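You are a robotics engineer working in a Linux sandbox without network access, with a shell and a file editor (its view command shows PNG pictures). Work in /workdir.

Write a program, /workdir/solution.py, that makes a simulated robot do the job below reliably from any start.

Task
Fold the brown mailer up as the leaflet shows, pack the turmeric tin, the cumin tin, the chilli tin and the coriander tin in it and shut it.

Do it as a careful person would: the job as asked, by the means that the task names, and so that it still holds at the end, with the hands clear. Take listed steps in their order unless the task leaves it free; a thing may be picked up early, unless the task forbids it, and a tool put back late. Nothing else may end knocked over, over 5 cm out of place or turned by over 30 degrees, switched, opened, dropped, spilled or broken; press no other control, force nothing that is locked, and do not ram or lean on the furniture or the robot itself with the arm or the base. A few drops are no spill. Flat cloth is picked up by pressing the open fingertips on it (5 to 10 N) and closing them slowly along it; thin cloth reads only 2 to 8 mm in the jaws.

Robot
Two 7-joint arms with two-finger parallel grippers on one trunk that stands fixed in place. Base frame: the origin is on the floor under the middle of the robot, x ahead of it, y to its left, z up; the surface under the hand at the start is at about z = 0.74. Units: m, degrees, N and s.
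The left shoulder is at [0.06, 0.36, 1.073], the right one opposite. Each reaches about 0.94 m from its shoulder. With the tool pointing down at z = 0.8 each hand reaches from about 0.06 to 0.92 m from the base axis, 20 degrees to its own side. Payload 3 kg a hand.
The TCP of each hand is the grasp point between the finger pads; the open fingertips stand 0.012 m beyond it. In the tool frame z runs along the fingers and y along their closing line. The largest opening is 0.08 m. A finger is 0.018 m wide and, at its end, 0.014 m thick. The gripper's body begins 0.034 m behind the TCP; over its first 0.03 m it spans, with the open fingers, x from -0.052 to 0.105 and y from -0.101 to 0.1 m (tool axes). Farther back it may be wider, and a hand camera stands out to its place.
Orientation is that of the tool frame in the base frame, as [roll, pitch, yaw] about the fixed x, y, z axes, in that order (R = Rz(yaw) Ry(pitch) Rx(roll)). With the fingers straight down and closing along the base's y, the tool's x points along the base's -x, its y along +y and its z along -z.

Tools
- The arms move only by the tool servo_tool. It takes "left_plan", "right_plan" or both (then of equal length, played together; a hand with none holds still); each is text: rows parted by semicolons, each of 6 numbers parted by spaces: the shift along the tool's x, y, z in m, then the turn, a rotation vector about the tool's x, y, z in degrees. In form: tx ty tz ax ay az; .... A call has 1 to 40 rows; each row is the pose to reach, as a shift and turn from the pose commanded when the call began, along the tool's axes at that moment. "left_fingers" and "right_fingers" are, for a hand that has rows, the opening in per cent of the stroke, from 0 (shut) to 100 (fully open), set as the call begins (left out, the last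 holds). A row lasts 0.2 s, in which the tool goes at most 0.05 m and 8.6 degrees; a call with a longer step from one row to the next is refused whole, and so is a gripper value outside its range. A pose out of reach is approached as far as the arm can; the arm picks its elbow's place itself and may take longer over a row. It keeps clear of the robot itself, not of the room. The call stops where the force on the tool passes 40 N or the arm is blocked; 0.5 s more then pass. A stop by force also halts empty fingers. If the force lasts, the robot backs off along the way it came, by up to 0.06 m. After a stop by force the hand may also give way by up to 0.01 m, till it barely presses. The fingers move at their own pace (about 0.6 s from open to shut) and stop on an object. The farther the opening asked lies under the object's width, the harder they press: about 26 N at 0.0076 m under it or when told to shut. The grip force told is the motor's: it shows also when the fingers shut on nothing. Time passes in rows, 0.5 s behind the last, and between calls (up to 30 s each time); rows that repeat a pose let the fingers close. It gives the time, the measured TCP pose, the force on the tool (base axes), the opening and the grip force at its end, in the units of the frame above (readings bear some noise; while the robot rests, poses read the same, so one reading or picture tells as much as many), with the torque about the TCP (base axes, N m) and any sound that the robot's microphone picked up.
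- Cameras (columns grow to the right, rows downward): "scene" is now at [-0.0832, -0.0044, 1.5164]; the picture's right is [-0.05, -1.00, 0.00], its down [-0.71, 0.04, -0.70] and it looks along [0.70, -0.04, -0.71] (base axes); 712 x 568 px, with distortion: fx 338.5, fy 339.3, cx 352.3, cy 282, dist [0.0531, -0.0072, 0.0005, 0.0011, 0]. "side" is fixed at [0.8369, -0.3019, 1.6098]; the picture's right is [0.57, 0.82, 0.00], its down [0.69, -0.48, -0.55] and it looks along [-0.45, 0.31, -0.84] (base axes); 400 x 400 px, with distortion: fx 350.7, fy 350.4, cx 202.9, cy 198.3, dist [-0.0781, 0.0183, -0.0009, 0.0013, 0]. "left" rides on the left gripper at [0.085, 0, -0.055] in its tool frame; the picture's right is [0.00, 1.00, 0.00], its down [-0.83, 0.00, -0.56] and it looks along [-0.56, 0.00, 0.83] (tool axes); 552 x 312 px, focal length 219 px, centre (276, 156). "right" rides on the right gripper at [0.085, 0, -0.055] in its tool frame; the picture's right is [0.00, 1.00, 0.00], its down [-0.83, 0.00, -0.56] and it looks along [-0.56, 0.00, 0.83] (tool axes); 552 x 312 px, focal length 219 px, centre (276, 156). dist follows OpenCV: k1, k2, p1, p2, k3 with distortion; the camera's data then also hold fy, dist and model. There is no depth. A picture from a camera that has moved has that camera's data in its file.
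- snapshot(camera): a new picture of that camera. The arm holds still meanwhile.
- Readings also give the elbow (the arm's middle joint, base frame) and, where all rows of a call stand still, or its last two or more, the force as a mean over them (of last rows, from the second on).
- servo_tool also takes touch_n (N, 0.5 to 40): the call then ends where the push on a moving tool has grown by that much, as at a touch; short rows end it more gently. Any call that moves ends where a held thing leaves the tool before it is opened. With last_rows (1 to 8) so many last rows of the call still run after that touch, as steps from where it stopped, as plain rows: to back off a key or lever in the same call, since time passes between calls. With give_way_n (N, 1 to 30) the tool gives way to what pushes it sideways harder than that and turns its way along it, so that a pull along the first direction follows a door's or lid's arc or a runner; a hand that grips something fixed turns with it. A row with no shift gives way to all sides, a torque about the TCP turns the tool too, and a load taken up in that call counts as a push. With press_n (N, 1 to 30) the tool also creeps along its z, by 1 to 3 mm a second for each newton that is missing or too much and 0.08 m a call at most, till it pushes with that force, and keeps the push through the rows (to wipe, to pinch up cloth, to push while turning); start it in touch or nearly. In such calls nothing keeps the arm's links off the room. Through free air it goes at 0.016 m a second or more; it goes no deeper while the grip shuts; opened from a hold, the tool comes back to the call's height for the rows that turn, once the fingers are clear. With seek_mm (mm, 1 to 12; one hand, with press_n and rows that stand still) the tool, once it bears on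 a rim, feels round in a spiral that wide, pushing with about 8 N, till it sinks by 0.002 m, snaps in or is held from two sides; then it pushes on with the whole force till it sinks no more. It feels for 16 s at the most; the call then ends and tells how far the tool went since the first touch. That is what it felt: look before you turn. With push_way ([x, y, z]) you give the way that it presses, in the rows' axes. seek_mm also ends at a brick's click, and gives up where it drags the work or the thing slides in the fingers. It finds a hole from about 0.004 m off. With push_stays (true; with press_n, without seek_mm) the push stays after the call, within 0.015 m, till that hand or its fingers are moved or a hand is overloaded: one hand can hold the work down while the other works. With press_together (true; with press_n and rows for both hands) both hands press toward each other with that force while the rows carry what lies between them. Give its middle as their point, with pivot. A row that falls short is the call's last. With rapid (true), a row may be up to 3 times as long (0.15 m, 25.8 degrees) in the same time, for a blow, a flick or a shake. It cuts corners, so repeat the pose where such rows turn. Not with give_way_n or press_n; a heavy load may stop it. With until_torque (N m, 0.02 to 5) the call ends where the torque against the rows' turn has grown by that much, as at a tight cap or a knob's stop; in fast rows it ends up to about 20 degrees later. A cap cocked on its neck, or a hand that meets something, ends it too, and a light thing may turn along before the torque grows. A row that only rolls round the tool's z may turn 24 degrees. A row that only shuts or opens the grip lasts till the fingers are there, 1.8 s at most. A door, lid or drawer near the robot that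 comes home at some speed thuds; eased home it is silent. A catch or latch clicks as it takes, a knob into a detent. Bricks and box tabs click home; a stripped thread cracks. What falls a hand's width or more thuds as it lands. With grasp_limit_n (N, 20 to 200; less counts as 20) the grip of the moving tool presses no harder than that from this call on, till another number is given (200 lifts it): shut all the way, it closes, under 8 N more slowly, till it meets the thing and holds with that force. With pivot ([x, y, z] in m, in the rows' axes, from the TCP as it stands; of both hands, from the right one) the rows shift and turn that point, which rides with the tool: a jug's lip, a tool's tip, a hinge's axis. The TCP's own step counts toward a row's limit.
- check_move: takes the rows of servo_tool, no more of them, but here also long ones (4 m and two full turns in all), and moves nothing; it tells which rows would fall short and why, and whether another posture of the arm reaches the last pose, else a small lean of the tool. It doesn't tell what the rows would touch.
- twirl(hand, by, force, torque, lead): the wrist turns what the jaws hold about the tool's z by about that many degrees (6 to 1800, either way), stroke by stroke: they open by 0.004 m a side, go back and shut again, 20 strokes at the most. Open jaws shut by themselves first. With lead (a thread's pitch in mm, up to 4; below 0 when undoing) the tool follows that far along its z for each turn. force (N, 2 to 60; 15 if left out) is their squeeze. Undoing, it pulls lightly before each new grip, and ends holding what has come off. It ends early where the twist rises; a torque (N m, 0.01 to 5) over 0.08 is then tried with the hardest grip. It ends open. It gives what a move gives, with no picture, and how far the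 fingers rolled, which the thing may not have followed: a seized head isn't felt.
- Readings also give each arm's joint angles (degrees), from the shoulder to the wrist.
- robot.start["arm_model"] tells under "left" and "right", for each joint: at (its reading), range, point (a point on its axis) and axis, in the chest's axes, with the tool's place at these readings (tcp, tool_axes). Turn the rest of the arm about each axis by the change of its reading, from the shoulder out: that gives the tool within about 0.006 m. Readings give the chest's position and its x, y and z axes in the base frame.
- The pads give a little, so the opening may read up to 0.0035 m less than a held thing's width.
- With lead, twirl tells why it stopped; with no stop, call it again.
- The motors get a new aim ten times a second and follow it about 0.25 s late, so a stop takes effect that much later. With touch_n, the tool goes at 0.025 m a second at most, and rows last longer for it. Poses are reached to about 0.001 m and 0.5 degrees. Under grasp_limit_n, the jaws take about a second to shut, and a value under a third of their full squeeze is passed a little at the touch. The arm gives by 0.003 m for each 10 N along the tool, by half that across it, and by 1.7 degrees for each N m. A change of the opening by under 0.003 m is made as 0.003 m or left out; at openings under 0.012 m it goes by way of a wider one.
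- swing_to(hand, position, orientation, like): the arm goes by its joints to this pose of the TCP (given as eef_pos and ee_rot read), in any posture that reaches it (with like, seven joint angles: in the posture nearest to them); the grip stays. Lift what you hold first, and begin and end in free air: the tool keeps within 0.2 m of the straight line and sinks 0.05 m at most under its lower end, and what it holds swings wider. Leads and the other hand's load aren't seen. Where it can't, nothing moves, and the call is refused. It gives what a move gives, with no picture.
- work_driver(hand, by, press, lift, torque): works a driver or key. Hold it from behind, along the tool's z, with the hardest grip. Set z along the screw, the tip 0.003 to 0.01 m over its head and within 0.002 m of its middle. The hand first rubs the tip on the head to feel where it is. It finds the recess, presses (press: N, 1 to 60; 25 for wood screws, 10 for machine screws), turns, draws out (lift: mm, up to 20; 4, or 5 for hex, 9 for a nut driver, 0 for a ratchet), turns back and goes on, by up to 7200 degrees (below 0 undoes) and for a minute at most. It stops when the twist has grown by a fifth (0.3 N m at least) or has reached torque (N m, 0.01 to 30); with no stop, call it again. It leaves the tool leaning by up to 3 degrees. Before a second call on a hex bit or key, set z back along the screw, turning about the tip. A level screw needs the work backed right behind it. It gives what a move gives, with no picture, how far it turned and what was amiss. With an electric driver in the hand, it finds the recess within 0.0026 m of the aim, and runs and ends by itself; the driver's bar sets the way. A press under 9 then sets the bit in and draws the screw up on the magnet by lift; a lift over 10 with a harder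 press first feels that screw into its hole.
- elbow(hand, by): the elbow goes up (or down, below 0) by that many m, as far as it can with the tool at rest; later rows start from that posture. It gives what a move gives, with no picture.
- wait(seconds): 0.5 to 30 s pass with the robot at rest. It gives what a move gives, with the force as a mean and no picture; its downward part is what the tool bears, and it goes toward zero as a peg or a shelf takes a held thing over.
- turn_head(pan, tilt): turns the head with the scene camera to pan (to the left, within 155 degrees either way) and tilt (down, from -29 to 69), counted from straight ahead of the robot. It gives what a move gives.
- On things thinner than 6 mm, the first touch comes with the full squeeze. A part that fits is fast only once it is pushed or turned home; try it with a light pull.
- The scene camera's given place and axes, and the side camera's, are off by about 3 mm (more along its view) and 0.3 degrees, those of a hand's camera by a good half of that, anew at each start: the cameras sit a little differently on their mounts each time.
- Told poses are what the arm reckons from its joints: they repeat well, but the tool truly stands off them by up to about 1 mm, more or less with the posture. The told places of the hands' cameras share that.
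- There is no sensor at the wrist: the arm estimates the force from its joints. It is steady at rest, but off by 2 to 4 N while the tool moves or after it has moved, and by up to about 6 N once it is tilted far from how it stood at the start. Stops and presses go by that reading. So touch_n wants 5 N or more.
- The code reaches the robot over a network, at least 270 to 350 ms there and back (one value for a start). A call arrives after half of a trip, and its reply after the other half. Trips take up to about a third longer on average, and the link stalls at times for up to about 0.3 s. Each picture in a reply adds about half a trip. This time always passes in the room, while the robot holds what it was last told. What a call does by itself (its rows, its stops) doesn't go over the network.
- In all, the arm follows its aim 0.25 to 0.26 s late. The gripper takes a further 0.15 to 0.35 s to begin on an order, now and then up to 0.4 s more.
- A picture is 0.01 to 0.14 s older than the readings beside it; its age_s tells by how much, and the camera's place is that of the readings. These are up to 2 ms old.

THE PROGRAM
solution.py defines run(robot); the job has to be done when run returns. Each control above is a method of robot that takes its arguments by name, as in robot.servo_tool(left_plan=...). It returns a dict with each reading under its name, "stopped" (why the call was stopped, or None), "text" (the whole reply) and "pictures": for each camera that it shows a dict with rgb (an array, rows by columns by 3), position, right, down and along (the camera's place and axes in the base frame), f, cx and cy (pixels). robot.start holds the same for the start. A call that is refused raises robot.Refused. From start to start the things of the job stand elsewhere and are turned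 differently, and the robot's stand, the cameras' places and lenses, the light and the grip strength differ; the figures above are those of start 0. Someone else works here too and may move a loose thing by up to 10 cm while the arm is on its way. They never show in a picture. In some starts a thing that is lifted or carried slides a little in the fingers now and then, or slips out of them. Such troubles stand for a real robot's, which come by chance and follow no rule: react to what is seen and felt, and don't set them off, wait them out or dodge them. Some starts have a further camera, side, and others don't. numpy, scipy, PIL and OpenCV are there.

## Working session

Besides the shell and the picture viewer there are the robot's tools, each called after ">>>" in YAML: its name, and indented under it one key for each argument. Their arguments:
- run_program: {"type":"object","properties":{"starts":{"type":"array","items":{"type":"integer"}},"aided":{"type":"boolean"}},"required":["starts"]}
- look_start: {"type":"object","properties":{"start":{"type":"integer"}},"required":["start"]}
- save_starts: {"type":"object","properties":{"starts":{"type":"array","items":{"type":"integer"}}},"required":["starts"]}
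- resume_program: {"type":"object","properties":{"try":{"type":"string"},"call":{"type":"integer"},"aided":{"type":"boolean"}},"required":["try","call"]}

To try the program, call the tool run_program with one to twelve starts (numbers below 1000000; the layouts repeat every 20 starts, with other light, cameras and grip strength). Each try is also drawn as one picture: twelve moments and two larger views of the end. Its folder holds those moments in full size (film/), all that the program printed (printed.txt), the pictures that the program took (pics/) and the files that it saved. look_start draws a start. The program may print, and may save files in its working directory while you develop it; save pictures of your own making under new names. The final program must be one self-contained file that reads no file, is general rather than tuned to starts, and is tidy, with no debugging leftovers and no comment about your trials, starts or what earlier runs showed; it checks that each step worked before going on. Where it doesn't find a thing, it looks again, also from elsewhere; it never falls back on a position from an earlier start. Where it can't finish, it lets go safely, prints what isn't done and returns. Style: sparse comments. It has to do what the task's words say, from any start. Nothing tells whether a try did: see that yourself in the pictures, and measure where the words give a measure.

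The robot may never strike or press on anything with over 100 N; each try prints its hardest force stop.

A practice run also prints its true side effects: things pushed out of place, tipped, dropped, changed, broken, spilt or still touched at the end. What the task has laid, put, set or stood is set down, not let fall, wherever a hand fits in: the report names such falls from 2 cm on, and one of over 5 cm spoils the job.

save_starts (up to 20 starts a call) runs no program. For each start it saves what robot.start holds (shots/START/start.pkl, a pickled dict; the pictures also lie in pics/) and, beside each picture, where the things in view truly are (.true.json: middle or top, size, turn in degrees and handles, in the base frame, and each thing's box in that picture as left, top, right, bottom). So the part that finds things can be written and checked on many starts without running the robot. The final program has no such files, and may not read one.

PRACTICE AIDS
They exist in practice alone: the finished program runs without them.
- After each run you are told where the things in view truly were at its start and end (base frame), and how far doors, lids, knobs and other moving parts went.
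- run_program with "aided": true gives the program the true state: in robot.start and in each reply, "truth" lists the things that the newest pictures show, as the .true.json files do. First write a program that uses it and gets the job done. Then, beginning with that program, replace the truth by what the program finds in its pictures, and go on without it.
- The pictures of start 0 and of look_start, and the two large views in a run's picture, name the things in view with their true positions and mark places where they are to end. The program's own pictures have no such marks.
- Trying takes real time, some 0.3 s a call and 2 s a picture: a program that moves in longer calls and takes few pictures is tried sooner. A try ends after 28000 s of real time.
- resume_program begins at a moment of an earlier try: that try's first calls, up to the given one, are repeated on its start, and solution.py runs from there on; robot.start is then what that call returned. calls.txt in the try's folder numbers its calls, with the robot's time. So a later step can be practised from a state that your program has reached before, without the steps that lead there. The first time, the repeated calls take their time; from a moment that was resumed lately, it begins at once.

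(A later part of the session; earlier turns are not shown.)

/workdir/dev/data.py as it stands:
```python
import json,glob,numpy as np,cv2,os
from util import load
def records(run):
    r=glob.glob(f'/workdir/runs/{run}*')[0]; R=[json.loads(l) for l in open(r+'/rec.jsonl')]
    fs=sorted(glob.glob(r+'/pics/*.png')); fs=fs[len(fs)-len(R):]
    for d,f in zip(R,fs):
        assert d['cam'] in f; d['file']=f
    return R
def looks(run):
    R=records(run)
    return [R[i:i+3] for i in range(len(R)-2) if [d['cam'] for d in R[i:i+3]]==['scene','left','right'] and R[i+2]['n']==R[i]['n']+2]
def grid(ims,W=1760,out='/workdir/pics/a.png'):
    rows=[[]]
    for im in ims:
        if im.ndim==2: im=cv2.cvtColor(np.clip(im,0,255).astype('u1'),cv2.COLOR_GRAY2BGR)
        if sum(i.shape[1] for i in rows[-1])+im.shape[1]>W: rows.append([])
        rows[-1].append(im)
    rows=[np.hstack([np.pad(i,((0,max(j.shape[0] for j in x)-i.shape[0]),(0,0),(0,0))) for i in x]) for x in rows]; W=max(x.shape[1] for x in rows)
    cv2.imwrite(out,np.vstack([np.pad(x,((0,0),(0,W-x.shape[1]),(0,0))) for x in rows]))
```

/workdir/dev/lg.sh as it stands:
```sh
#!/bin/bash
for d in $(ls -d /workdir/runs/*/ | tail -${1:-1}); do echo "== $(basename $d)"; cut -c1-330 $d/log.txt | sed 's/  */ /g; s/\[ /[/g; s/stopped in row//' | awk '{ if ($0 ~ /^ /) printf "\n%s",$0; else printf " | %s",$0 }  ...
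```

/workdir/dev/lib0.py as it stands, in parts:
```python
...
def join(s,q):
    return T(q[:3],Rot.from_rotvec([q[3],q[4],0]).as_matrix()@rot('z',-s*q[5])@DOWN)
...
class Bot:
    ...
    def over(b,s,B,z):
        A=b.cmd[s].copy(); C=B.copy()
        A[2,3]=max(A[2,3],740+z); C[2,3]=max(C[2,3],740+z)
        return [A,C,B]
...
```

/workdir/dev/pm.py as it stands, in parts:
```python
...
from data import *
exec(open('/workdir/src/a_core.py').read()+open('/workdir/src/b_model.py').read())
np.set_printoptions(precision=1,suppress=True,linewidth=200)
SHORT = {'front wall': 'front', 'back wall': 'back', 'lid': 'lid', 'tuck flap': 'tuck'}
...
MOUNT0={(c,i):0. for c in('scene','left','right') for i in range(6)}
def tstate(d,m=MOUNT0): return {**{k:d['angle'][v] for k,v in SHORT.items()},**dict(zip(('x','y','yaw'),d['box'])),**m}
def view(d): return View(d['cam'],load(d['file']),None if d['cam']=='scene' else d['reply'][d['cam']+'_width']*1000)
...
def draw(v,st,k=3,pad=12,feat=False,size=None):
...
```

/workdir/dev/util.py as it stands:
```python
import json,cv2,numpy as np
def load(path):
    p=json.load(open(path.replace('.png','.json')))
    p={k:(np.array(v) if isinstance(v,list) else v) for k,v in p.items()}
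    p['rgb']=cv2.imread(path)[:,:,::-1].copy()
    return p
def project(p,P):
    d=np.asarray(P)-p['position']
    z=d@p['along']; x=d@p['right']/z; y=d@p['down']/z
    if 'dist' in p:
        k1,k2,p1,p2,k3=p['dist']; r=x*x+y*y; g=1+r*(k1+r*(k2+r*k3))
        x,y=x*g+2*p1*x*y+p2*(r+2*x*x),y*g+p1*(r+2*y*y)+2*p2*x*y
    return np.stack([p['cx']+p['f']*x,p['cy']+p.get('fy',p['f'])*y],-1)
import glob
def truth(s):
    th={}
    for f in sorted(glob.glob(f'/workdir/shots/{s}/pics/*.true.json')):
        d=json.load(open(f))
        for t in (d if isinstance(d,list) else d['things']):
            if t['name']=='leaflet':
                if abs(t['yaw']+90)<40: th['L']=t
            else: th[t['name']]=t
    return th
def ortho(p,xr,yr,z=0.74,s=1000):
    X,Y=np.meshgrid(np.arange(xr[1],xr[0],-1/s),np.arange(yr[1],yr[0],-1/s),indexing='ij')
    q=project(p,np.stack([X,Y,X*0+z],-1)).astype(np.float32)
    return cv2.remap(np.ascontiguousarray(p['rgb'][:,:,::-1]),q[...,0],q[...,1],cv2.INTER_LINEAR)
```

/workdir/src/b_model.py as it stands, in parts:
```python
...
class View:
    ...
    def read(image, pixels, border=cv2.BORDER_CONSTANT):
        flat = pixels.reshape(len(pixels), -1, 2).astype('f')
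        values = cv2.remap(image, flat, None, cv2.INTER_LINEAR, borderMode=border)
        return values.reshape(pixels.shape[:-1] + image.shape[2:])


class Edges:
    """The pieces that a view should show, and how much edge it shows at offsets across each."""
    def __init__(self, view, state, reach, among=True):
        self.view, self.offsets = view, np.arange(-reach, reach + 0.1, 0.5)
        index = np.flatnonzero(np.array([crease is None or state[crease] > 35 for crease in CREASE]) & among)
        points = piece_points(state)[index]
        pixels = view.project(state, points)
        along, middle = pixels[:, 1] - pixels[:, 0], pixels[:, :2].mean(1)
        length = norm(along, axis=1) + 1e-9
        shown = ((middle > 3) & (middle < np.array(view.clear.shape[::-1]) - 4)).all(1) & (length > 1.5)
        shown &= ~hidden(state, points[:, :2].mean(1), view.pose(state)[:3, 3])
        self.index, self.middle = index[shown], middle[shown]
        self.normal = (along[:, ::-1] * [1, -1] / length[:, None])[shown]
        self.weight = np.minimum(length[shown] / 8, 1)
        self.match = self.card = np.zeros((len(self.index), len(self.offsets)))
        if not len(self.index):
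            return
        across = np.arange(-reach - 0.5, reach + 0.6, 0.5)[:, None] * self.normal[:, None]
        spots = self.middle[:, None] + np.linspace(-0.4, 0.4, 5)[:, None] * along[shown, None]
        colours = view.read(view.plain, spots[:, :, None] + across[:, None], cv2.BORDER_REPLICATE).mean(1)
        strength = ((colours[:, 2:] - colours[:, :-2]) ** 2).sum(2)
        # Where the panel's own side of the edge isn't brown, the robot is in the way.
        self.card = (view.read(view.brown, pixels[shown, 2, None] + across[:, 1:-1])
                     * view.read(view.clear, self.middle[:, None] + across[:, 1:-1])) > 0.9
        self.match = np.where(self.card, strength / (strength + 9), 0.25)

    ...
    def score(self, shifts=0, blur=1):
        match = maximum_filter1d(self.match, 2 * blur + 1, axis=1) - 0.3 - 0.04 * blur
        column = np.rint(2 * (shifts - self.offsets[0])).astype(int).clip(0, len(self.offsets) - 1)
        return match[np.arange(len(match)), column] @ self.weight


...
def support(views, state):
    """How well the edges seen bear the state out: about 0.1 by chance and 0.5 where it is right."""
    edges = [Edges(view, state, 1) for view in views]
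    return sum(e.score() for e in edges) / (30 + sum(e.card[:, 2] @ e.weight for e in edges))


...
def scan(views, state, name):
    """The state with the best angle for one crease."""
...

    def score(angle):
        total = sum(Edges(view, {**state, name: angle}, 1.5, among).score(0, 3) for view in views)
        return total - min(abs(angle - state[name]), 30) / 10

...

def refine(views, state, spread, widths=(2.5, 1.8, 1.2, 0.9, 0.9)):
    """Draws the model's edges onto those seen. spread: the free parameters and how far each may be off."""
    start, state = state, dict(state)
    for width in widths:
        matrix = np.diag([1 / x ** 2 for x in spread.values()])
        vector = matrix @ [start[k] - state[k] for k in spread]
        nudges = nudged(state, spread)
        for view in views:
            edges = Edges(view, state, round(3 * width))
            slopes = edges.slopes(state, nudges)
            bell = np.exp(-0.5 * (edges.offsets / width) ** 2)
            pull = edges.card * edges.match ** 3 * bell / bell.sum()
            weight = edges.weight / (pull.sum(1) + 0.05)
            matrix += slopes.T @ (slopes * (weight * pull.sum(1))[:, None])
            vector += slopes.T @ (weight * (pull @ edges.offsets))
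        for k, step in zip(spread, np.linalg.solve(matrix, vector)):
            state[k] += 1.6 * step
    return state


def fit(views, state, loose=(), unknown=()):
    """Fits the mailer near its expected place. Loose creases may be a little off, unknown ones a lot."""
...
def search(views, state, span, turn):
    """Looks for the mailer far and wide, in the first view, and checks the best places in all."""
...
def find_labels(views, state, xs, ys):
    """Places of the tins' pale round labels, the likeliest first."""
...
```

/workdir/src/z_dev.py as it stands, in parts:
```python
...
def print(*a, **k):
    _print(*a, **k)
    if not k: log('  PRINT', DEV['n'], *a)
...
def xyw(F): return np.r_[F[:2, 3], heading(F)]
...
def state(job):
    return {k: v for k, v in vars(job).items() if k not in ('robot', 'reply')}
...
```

```bash
cd /workdir; dev/lg.sh 3
```

```text
== 068_start17
 | 4 survey t39  | <21 tins 3 {} > | <25 tins 3 {} > | <29 tins 3 {} > | <33 tins 3 {} > | <38 tins 3 {} > | <42 tins 3 {} > | <46 tins 3 {} > | <50 tins 3 {} > | 53 park turmeric t126  | <69 tins 3 {} > | <73 tins 3 {} > | <77 tins 3 {} > | <81 tins 3 {} > | 83 park cumin t176  | <98 tins 3 {} > | <102 tins 3 {} > | <106 tins 3 {} > | <110 tins 3 {} > | <125 moved[-48.6 21.8 12.3] 5s > | 113 drag_to_edge t237  | <159 front:84/85 lfe:0/-7 > | 113 raise_front t314 front=85 lfe=-7 rfe=-7? | <163 lfe:0/-7 rfe:0/-7 > | 159 take_front r 65 t329 front=90 | <171 lfe:0/-7 rfe:0/-7 > | 171 bend_back t371 F27 off[1.9 -1. -0.5] back=34 | <183 back:48/34 rfe:0/-7 > | <187 back:48/21 lfe:0/-7 rfe:0/-7 > | 183 carry 346 t376 back=21
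 [192] let_go+3 r F[0 0 0] w35.9 low=-5 liw=3 thud | 190 let_go t392 off[45.7 47.2 53.6]  | 193 push_back t446 off[201.6 144.7 54.1]  | <203 back:123/21 lid:-1/-0 err[100.9 283.7 54.3] moved[99.8 -138.6 -0.2] 12s s0.31 > | 159 raise_back t462 off[100.9 283.7 54.3]  | <210 err[217.8 263.9 53.1] moved[-110.9 15. 1.3] 10s s0.26 > | <214 err[213.6 365.7 53.7] moved[0. -99.4 -0.7] 10s s0.21 > | 210 take_front l t484 off[213.6 365.7 53.7]  | 204 fold_ear r back t484 off[213.6 365.7 53.7] 
 PRINT 214 Starting again on the right back ear: the mailer has been moved | 214 withdraw t516 off[213.6 365.7 53.7]  | <226 front:-5/91 back:73/21 lid:-0/-0 err[209.5 342.2 54.2] moved[1.4 25.2 -0.5] s0.23 > | <229 err[209.3 339.2 54.2] s0.23 >
 [230] take_front+5 l F[3 0 1] w40.2 SHORT  | 229 take_front l t528 off[209.3 339.2 54.2]  | 226 fold_ear r back t528 off[209.3 339.2 54.2] 
 PRINT 230 Starting again on the right back ear: a pose was out of reach | 230 withdraw t557 off[209.3 339.2 54.2]  | <245 front:-8/91 back:73/21 lid:-0/-0 err[209.5 338.9 54.2] s0.24 > | <248 err[209.3 340.1 54.2] s0.24 >
 [249] take_front+5 l F[1 1 1] w40.2 SHORT  | 248 take_front l t568 off[209.3 340.1 54.2]  | 245 fold_ear r back t568 off[209.3 340.1 54.2] 
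 PRINT 249 Starting again on the right back ear: a pose was out of reach | 249 withdraw t598 off[209.3 340.1 54.2]  | <264 front:-11/91 back:72/21 lid:0/-0 err[207.5 340.9 54.1] s0.25 > | TROUBLE the right back ear | END [548. 126. 54.] front=91 back=21 lid=-0 tuck=0 lfe=-7 lbe=1 low=-5 lwt=2 liw=3 llw=1 rfe=-7 rbe=0 row=0 rwt=0 riw=-0 rlw=0 {'tur': [214, 52, 13], 'cum': [245, 111, 13], 'chi': [-360, -379, 13], 'cor': [-195, -366, 13]}
 PRINT 267 Not done, with all that follows it: the right back ear | 267 withdraw t622 off[207.5 340.9 54.1] 
Starting again on the right back ear: a pose was out of reach
Not done, with all that follows it: the right back ear
== 068_start3
 | 5 survey t40  | <22 tins 3 {} > | <26 tins 3 {} > | <30 tins 3 {} > | <34 tins 3 {} > | <39 tins 3 {} > | <43 tins 3 {} > | <47 tins 3 {} > | <51 tins 3 {} > | 54 park cumin t122  | <70 tins 3 {} > | <74 tins 3 {} > | <78 tins 3 {} > | <82 tins 3 {} > | 84 park turmeric t171  | <100 tins 3 {} > | <104 tins 3 {} > | <108 tins 3 {} > | <112 tins 3 {} > | <127 moved[-21. 61.9 -6.9] 5s > | 115 drag_to_edge t211  | <150 front:61/86 lfe:0/-8 > | 115 raise_front t294 F21 front=86? lfe=-8 rfe=-8? | 150 drag_to_edge t294  | <172 front:88/87 lfe:0/-13 > | 150 raise_front t373 F22 lfe=-13 rfe=-13? | <176 lfe:0/-13 rfe:0/-13 > | 172 take_front r 65 t388 front=90 | <184 lfe:0/-13 rfe:0/-13 > | 184 bend_back t428 F25 off[2.1 -0.9 -0.7] back=33 | <196 back:23/33 rfe:0/-13 > | <200 rfe:0/-13 > | 206 push_back t502 F25 back=80 lid=4 | <216 back:79/80 lid:5/4 lfe:0/-13 > | 172 raise_back t508 F25  | <227 lfe:0/-13 > | <235 lfe:0/-13 rfe:0/-13 > | 231 carry 436 0 t531 back=77 | <247 lfe:0/-13 rfe:0/-13 rbe:75/74 > | 217 fold_ear r back t562 rbe=74? | 247 let_go t569 off[-2. 0.2 0.3]  | <258 rfe:0/-13 > | <266 lfe:0/-13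 rfe:0/-13 > | <277 lfe:0/-13 lbe:73/73 rfe:0/-13 > | 247 fold_ear l back t614 back=74 lbe=73? | <285 lfe:88/86 rfe:0/-13 > | 277 fold_ear l front t632 lfe=86 | <304 rfe:0/-13 > | <311 rfe:92/86 > | 285 fold_ear r front t674 rfe=86 | 311 roll_side r t704 off[0.2 1.4 0.1] rfe=89 rbe=93 row=88 rwt=57 riw=59 | 323 prop_lid l t714 off[-1.2 0.8 2.6] tuck=4 rbe=89 rwt=61 riw=56
 [335] rock+3 r F[0 2 23] w9.7 tab 87.0 1.5 tip 19.1 front=87 rwt=80 riw=100 click, click | 327 lock_side r t744 F23 off[-2.7 0.5 4.8] rwt=90 riw=89 | 341 leave_lid l t747 off[-2.8 0.6 4.9] back=91 | <348 row:90/90 > | 311 fold_side r t754  | 351 take_front r t770 front=90 | 363 roll_side l t800 lfe=90 lbe=89 low=90 lwt=98 liw=11 | 375 let_go t804 back=88
 [386] rock+3 l F[-4 2 16] w9.4 tab 87.0 1.5 tip 21.7 lwt=80 liw=101 click, click | 379 lock_side l t833 lwt=91 liw=88 | <398 low:90/90 > | 348 fold_side l t841  | <404 tins 3 {} > | <408 tins 3 {} > | <412 tins 3 {} > | <416 tins 3 {} > | 418 pack turmeric t921  | <444 tins 3 {} > | <448 tins 3 {} > | <452 tins 3 {} > | <456 tins 3 {} > | 460 pack cumin t985  | <482 tins 3 {} > | <486 tins 3 {} > | <490 tins 3 {} > | <494 tins 3 {} > | 496 pack chilli t1055  | <522 tins 3 {} > | <526 tins 3 {} > | <530 tins 3 {} > | <534 tins 3 {} > | 401 pack_tins t1078  | <540 tins 3 {} > | <544 tins 3 {} > | <548 tins 3 {} > | <552 tins 3 {} > | 537 pack_tins t1101  | <558 tins 3 {} > | <562 tins 3 {} > | <566 tins 3 {} > | <570 tins 3 {} > | 555 pack_tins t1124  | TROUBLE packing the tins | END [435. 0. 0.] front=89 back=89 lid=3 tuck=1 lfe=90 lbe=90 low=90 lwt=91 liw=88 llw=0 rfe=90 rbe=90 row=90 rwt=90 riw=89 rlw=0 {'tur': [25, 32, 16], 'cum': [-18, 30, 16], 'chi': [26, -29, 16], 'cor': [241, -280, 13]}
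 PRINT 576 Not done, with all that follows it: packing the tins | 576 withdraw t1141 
Not done, with all that follows it: packing the tins
== 068_start8
 | 4 survey t39  | <21 tins 3 {} > | <25 tins 3 {} > | <29 tins 3 {} > | <33 tins 4 {'cor': 460} > | <38 tins 3 {} > | <42 tins 3 {} > | <46 tins 3 {} > | <50 tins 3 {} > | 53 park chilli t122  | <68 tins 3 {} > | <72 tins 3 {} > | <76 tins 3 {} > | <80 tins 4 {'cor': 459} > | 83 park turmeric t175  | <99 tins 3 {} > | <103 tins 3 {} > | <107 tins 3 {} > | <111 tins 3 {} > | 113 park cumin t226  | <128 tins 3 {} > | <132 tins 3 {} > | <136 tins 3 {} > | <140 tins 4 {'cor': 459} >
 [144] grab+4 r F[0 1 0] w61.6  21 (right hand): the force on the tool passed its limit at 126 N (the readings are from after t  | 143 park coriander t261 
 PRINT 144 Starting again on clearing the table:  21 (right hand): the force on the tool passed its limit at 126 N (the readings are from after the stop); the commanded pose is now the measured one | 144 withdraw t287  | <162 tins 3 {} > | <166 tins 3 {} > | <170 tins 4 {'cor': 459} >
 [173] grab+4 r F[0 -1 -1] w61.6  21 (right hand): the force on the tool passed its limit at 120 N (the readings are from after t  | 172 park coriander t313 
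 PRINT 173 Starting again on clearing the table:  21 (right hand): the force on the tool passed its limit at 120 N (the readings are from after the stop); the commanded pose is now the measured one | 173 withdraw t340  | <191 tins 3 {} > | <195 tins 3 {} > | <199 tins 4 {'cor': 459} >
 [202] grab+4 r F[2 4 2] w61.6  21 (right hand): the force on the tool passed its limit at 113 N (the readings are from after t  | 201 park coriander t366 
 PRINT 202 Starting again on clearing the table:  21 (right hand): the force on the tool passed its limit at 113 N (the readings are from after the stop); the commanded pose is now the measured one | 202 withdraw t390  | TROUBLE clearing the table | END [359.9 -59.2 15.5] front=0 back=-0 lid=-0 tuck=-0 lfe=0 lbe=0 low=-0 lwt=0 liw=0 llw=0 rfe=-0 rbe=0 row=-0 rwt=0 riw=0 rlw=0 {'tur': [298, 280, 13], 'cum': [319, 357, 13], 'chi': [145, -280, 13], 'cor': [201, -342, 13]}
 PRINT 219 Not done, with all that follows it: clearing the table | 219 withdraw t410 
Starting again on clearing the table: stopped in row 21 (right hand): the force on the tool passed its limit at 113 N (the readings are from after the stop); the commanded pose is now the measured one
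Not done, with all that follows it: clearing the table
```

```bash
cd /workdir/dev && python3 - <<'E'
from data import *
ims=[]
for run in('068_start3','068_start17'):
    R=[d for d in records(run) if d['cam']=='scene']
    ims+=[cv2.imread(d['file'])[130:480,140:580] for d in R[:4]]
grid(ims)
E
```

```text
(no output)
```

View /workdir/pics/a.png

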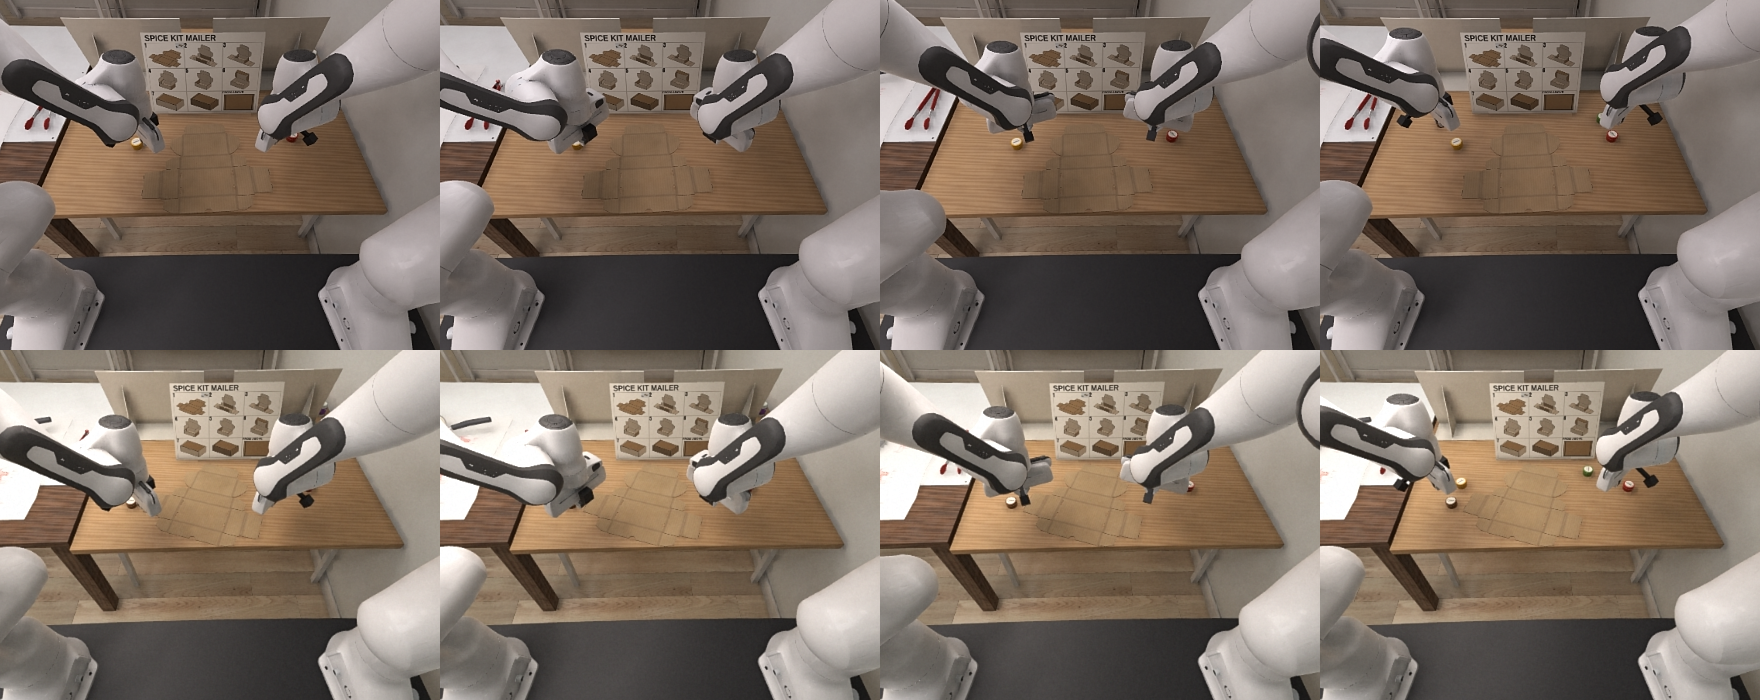

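```bash
cd /workdir/dev && python3 - <<'E'
from pm import *
import pickle
st=pickle.load(open('/workdir/runs/068_start8/state143.pkl','rb'))[0]
print(st['tins'],st['edge'],st['foot'],st['leaflet'],st['usual'])
R=[d for d in records('068_start8') if 125<d['n']<=140]; V=[view(d) for d in R]; p=st['tins']['coriander']; ims=[]
for d,v in zip(R,V):
    l=find_labels([v],st['state'],np.arange(224,930,2),np.arange(-540,500,2)); print(d['n'],d['cam'],np.round(l).tolist())
    if any(norm(q-p)<15 for q in l) or d['cam']=='right':
        im=cv2.imread(d['file']); cv2.circle(im,tuple(v.project(st['state'],np.r_[p,767][None])[0].astype(int).tolist()),15,(0,0,255)); ims.append(im)
grid(ims)
E
```

```text
{'turmeric': array([573.6, 289.3]), 'cumin': array([573.1, 368.4]), 'chilli': array([ 573.1, -289.7]), 'coriander': array([ 233.6, -537.7])} 241 633 (np.float64(-525.0), np.float64(-95.0)) 0.4637628658902122
126 scene [[573.0, -290.0], [574.0, 289.0], [573.0, 368.0]]
127 left [[573.0, 290.0], [574.0, 370.0]]
128 right [[573.0, -290.0], [643.0, -334.0]]
130 scene [[573.0, -290.0], [574.0, 289.0], [641.0, -334.0], [573.0, 368.0]]
131 left [[573.0, 290.0], [573.0, 370.0]]
132 right [[573.0, -290.0], [642.0, -335.0]]
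134 scene [[572.0, -290.0], [573.0, 368.0], [573.0, 289.0], [226.0, -538.0], [641.0, -334.0]]
135 left [[573.0, 290.0], [573.0, -288.0], [643.0, -330.0]]
136 right [[573.0, -290.0], [643.0, -334.0], [574.0, 289.0]]
138 scene [[572.0, -290.0], [574.0, 289.0], [573.0, 368.0], [225.0, -538.0]]
139 left [[574.0, -289.0], [645.0, -332.0]]
140 right [[574.0, 290.0]]
```

View /workdir/pics/a.png

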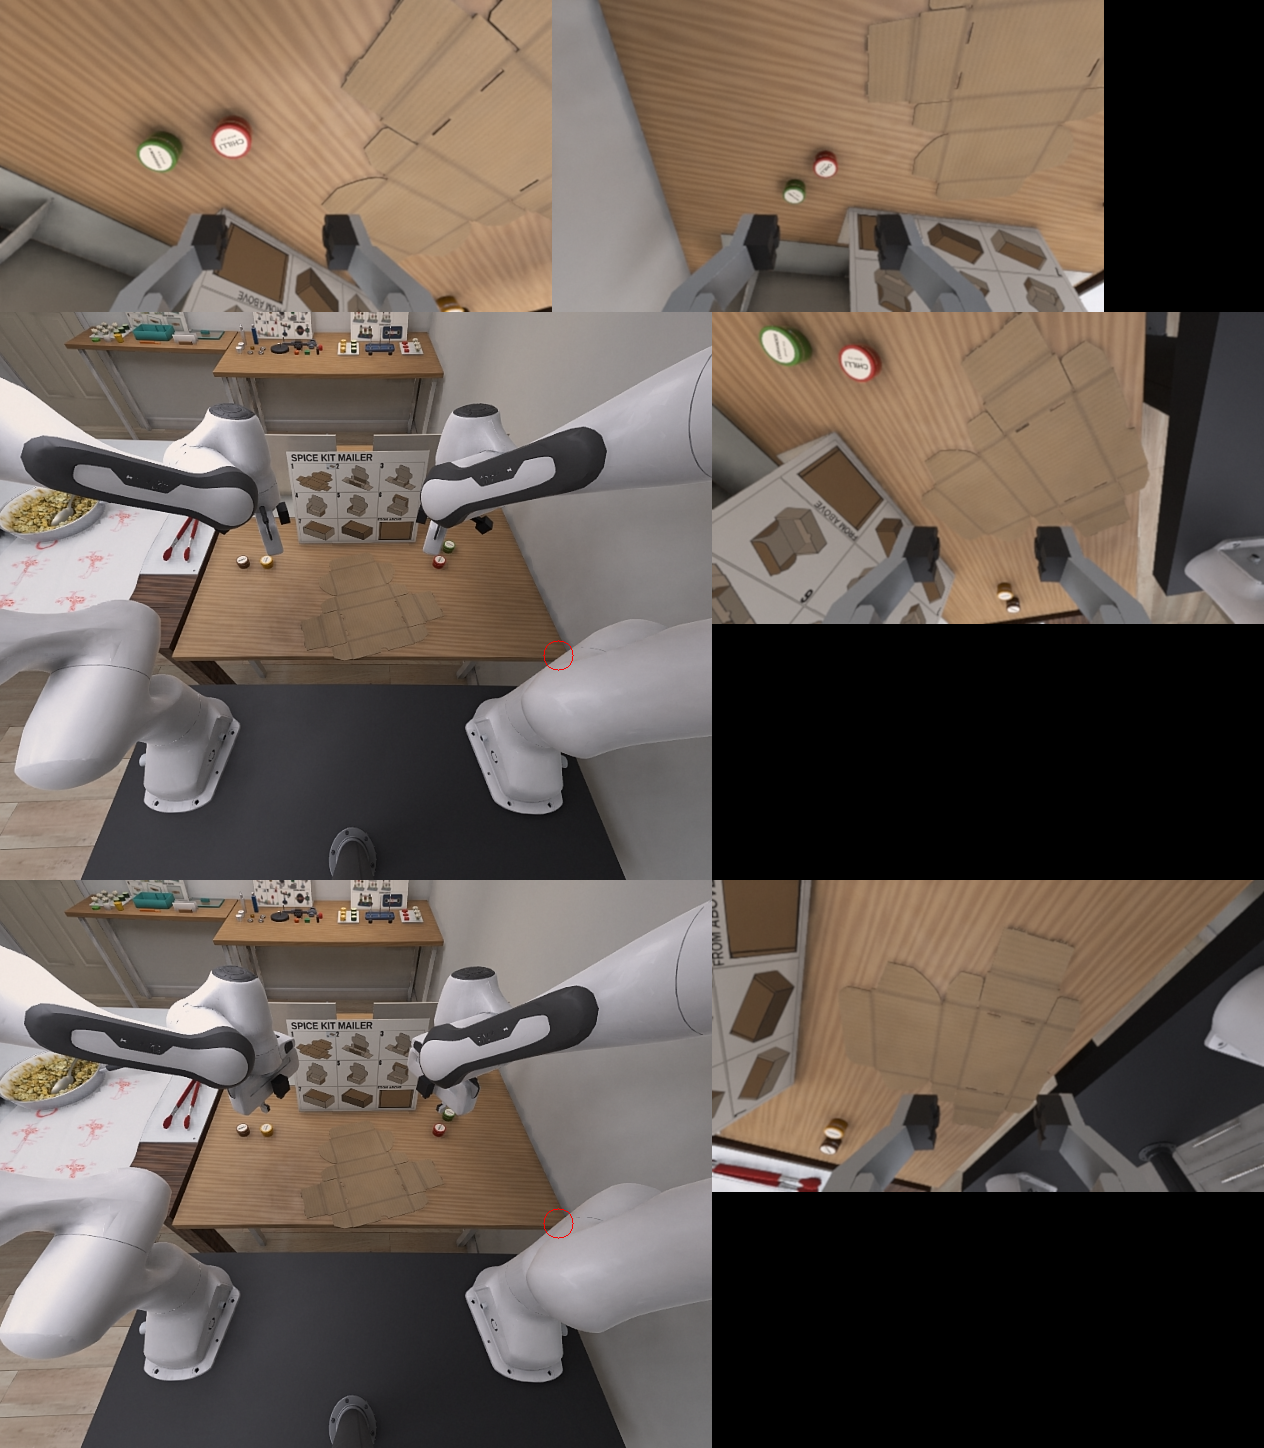

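```bash
cd /workdir/dev && cat > v1.py <<'E'
from pm import *
import pickle,sys,re
def mounts(run):
    f=sorted(glob.glob(f'/workdir/runs/{run}*/state*.pkl'),key=lambda f:int(re.findall(r'state(\d+)',f)[0]))[-1]
    s=pickle.load(open(f,'rb'))[0]['state']; return {k:s[k] for k in MOUNT0}
def get(run,n,**over):
    l=[l for l in looks(run) if l[2]['n']==n][0]; st=tstate(l[2],mounts(run)); st.update({k:over[v] for k,v in SHORT.items() if v in over})
    return [view(d) for d in l],st
E
python3 - <<'E'
from v1 import *
ims=[]
for run,n,o in(('068_start3',150,{}),('068_start17',183,dict(back=21))):
    V,st=get(run,n,**o); ims+=[draw(v,st,size=400) for v in V]; print(support(V,st))
grid(ims)
E
```

```text
0.44163287178272764
0.4857454470335253
```

View /workdir/pics/a.png

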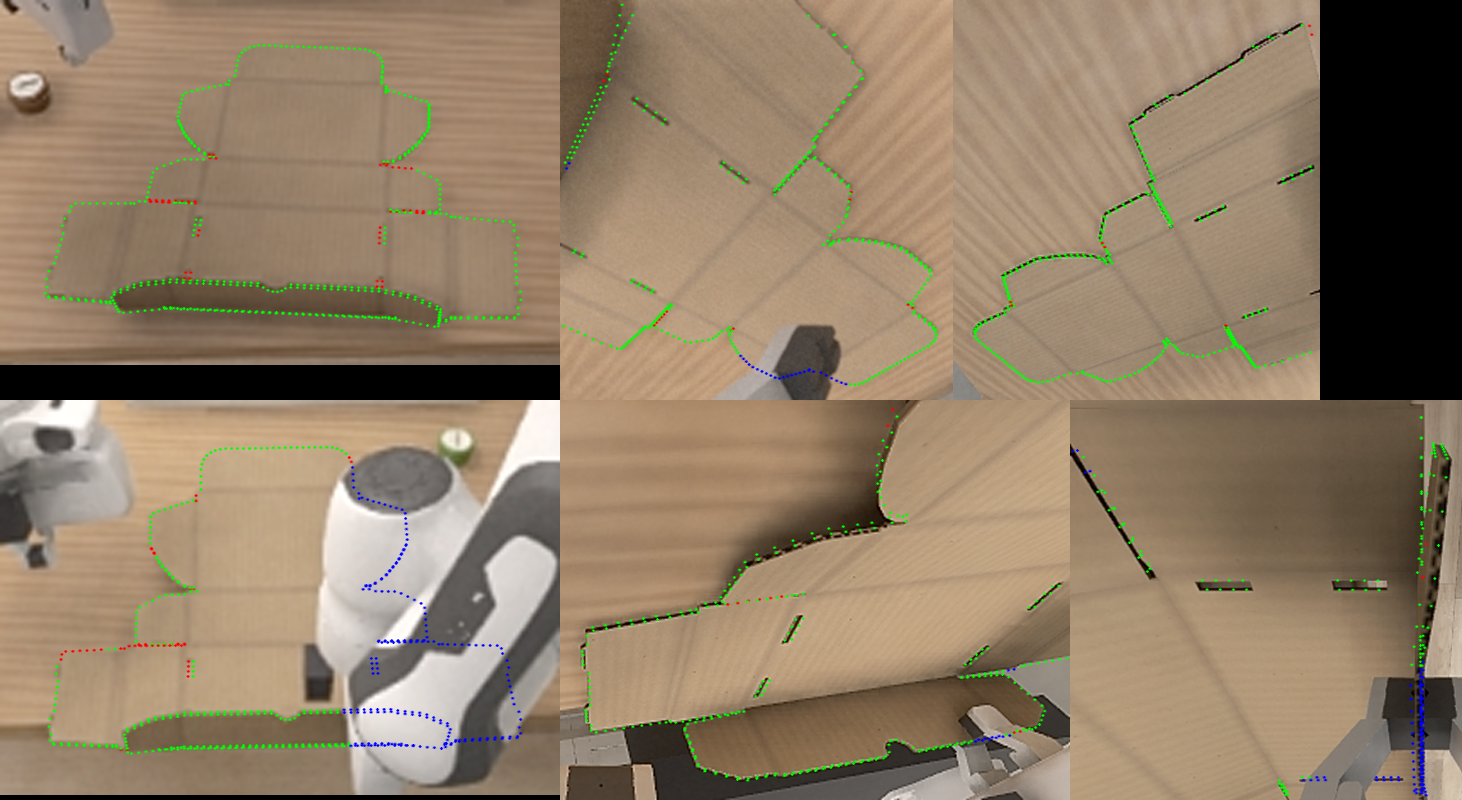

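```bash
cd /workdir && cat > dev/t4.py <<'E'
# robustness of angle scans: for each look and each loose crease, margin of the right angle over wrong ones
from v1 import *
rng=np.random.default_rng(0); tot=bad=0
for run in sys.argv[1:]:
    m=mounts(run); prev=None; out=[]; sup=[]
    for l in looks(run):
        if l[2]['tilt'] or abs(l[2]['box'][2])>45: continue
        st=tstate(l[2],m)
        if 30<st['back wall']<36: st['back wall']=21
        prev=prev or st; ch=[k for k in SHORT if abs(st[k]-prev[k])>14 and not any(x in k for x in('top','inner'))]; prev=st
        if not ch: continue
        V=[view(d) for d in l]
        for k in ch:
            r=[scan(V,{**st,'x':st['x']+.5,k:g},k)[k] for g in(st[k]+3,st[k]-40 if st[k]>45 else 80)]
            tot+=2; b=sum(abs(x-st[k])>8 for x in r); bad+=b
            if b: out.append(f'{l[2]["n"]} {SHORT[k]} {st[k]:.0f}:{np.round(r)}')
    print(run,*out,sep=' | ',flush=True)
print(bad,'/',tot)
E
cd dev && time python3 t4.py 068_start3 068_start17
python3 - <<'E'
p='/workdir/src/b_model.py'; s=open(p).read()
s=s.replace("""        self.weight = np.minimum(length[shown] / 8, 1)
""","""        # The edges of a panel seen edge-on fall together and must not count twice.
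        spread = abs(((pixels[shown, 2] - self.middle) * self.normal).sum(1)) / length[shown]
        self.weight = np.minimum(length[shown] / 8, 1) * np.clip(10 * spread, 0.35, 1)
""")
old=s[s.index("    def score(angle):\n"):s.index("def refine(")]
s=s.replace(old,"""    angles = np.r_[state[name], -15:125:1.5 if name in ('back wall', 'lid') else 3.5]
    total = -np.minimum(abs(angles - state[name]), 30) / 10
    for view in views:
        tries = [Edges(view, {**state, name: angle}, 1.5, among) for angle in angles]
        scores, weights = np.array([(e.score(0, 3), e.card[:, 3] @ e.weight) for e in tries]).T
        total += scores - weights * max(0, scores.sum() / (weights.sum() + 1))
    return {**state, name: angles[total.argmax()]}


""")
open(p,'w').write(s)
E
time python3 t4.py 068_start3 068_start17
```

```text
068_start3 | 150 front 86:[89. 62.] | 348 rfe 89:[76. 49.] | 348 rbe 90:[76. 50.] | 398 lbe 90:[104. 114.]
068_start17
7 / 28
068_start3 | 348 rfe 89:[90. 49.] | 348 rbe 90:[83. 50.] | 398 lbe 90:[80. 50.]
068_start17
4 / 28
real	0m10.210s
user	0m10.280s
sys	0m0.100s

real	0m10.190s
user	0m10.261s
sys	0m0.103s
```

```bash
cd /workdir/dev && python3 - <<'E'
from v1 import *
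V,st=get('068_start17',183,back=21)
g={**st,'back wall':22,'left front ear':0,'right front ear':0,'x':416,'y':-40,'yaw':0}
s=fit(V,g,['front wall','back wall'],['back wall']); print(xyw(st),xyw(s),s['back wall'],support(V,s))
for a in (18,19.5,21,22.5,24,27,33,40,45,48,51): print(a,[round(Edges(v,{**s,'back wall':a},1.5).score(0,3),1) for v in V],[round(Edges(v,{**s,'back wall':a},1.5).weight.sum(),1) for v in V])
E
```

```text
[416.1 -40.3  -0.1] [416.2 -38.9  -0.2] 23.330390633017643 0.5029324680009415
18 [np.float64(16.4), np.float64(92.9), np.float64(21.8)] [np.float64(114.5), np.float64(178.3), np.float64(84.8)]
19.5 [np.float64(16.6), np.float64(94.7), np.float64(21.8)] [np.float64(114.7), np.float64(179.3), np.float64(84.8)]
21 [np.float64(16.7), np.float64(96.4), np.float64(21.8)] [np.float64(115.0), np.float64(179.3), np.float64(84.8)]
22.5 [np.float64(17.1), np.float64(98.1), np.float64(21.8)] [np.float64(115.2), np.float64(179.3), np.float64(84.8)]
24 [np.float64(17.1), np.float64(98.2), np.float64(21.8)] [np.float64(115.4), np.float64(179.3), np.float64(84.8)]
27 [np.float64(17.0), np.float64(93.3), np.float64(21.8)] [np.float64(115.8), np.float64(181.2), np.float64(84.8)]
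33 [np.float64(15.8), np.float64(82.3), np.float64(21.8)] [np.float64(115.7), np.float64(181.5), np.float64(84.8)]
40 [np.float64(17.3), np.float64(85.4), np.float64(27.2)] [np.float64(126.8), np.float64(196.5), np.float64(115.1)]
45 [np.float64(17.0), np.float64(86.8), np.float64(27.1)] [np.float64(128.8), np.float64(186.9), np.float64(115.1)]
48 [np.float64(17.9), np.float64(92.0), np.float64(29.5)] [np.float64(136.0), np.float64(191.8), np.float64(129.8)]
51 [np.float64(17.8), np.float64(86.2), np.float64(24.4)] [np.float64(137.0), np.float64(185.8), np.float64(109.4)]
```

```bash
cd /workdir/dev && cat > t5.py <<'E'
from v1 import *
def sup2(views,state):
    edges=[Edges(v,state,9) for v in views]; t=0
    for e in edges:
        m=maximum_filter1d(e.match,3,axis=1); t+=(m[:,18]-np.median(m,axis=1))*e.card[:,18]@e.weight
    return t/(30+sum(e.card[:,18]@e.weight for e in edges))
for run in sys.argv[1:]:
    m=mounts(run); out=[]
    for l in looks(run)[::2]:
        st=tstate(l[2],m); V=[view(d) for d in l]; gone=abs(l[2]['box'][2])>45
        if 30<st['back wall']<36: st['back wall']=21
        lo=[k for k in SHORT if abs(st[k])>8 and not any(x in k for x in('top','inner','outer'))]
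        if gone: st.update(x=480,y=0,yaw=0); w=[search(V,st,120,30)]; r=None
        else: r=fit(V,st,lo); w=[fit(V,{**st,'x':st['x']+a,'y':st['y']+b,'yaw':st['yaw']+c},lo) for a,b,c in((55,0,0),(0,-50,0),(-45,40,12))]
        w=[x for x in w if gone or norm(xyw(x)-xyw(st))>10]
        if w: out.append([l[2]['n'],*(f(V,r) if r else 0 for f in(support,sup2)),*(max(f(V,x) for x in w) for f in(support,sup2))])
    print(run); print(' | '.join('%d %.0f/%.0f %.0f/%.0f'%(n,100*a,100*c,100*b,100*d) for n,a,b,c,d in out),flush=True)
E
time python3 t5.py 068_start3 068_start17
```

```text
068_start3
9 42/3 44/13 | 17 39/6 37/13 | 26 38/3 39/10 | 34 38/4 43/14 | 43 38/3 38/11 | 51 38/4 43/14 | 74 39/3 38/11 | 82 39/5 43/14 | 104 38/2 39/11 | 112 39/4 44/15 | 127 47/6 40/14 | 172 45/7 38/11 | 184 38/6 27/9 | 200 45/17 30/13 | 223 47/6 30/3 | 235 46/18 30/13 | 254 45/13 32/9 | 266 44/15 28/9 | 285 45/10 32/11 | 296 47/16 31/11 | 311 46/13 30/10 | 351 50/22 30/9 | 363 47/15 31/14 | 404 52/27 25/14 | 412 49/18 29/10 | 428 52/22 25/12 | 448 48/17 24/7 | 456 49/24 24/10 | 482 53/28 23/12 | 490 51/24 27/12 | 506 50/21 22/11 | 526 49/20 22/8 | 534 52/29 19/9 | 544 49/21 22/7 | 552 51/30 20/10 | 562 49/20 22/6 | 570 52/30 20/9
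068_start17
8 46/11 41/14 | 16 47/9 36/12 | 25 46/11 45/15 | 33 47/8 46/13 | 42 46/10 44/15 | 50 47/8 46/13 | 73 46/11 45/15 | 81 47/8 46/14 | 102 45/11 44/15 | 110 46/8 46/14 | 125 51/13 35/16 | 137 51/13 35/16 | 163 50/19 31/9 | 183 51/21 23/13 | 203 0/16 0/16 | 214 0/-1 0/7 | 229 0/-0 0/10 | 248 0/0 0/9 | 267 0/1 0/10
real	1m5.536s
user	1m51.668s
sys	0m0.343s
```

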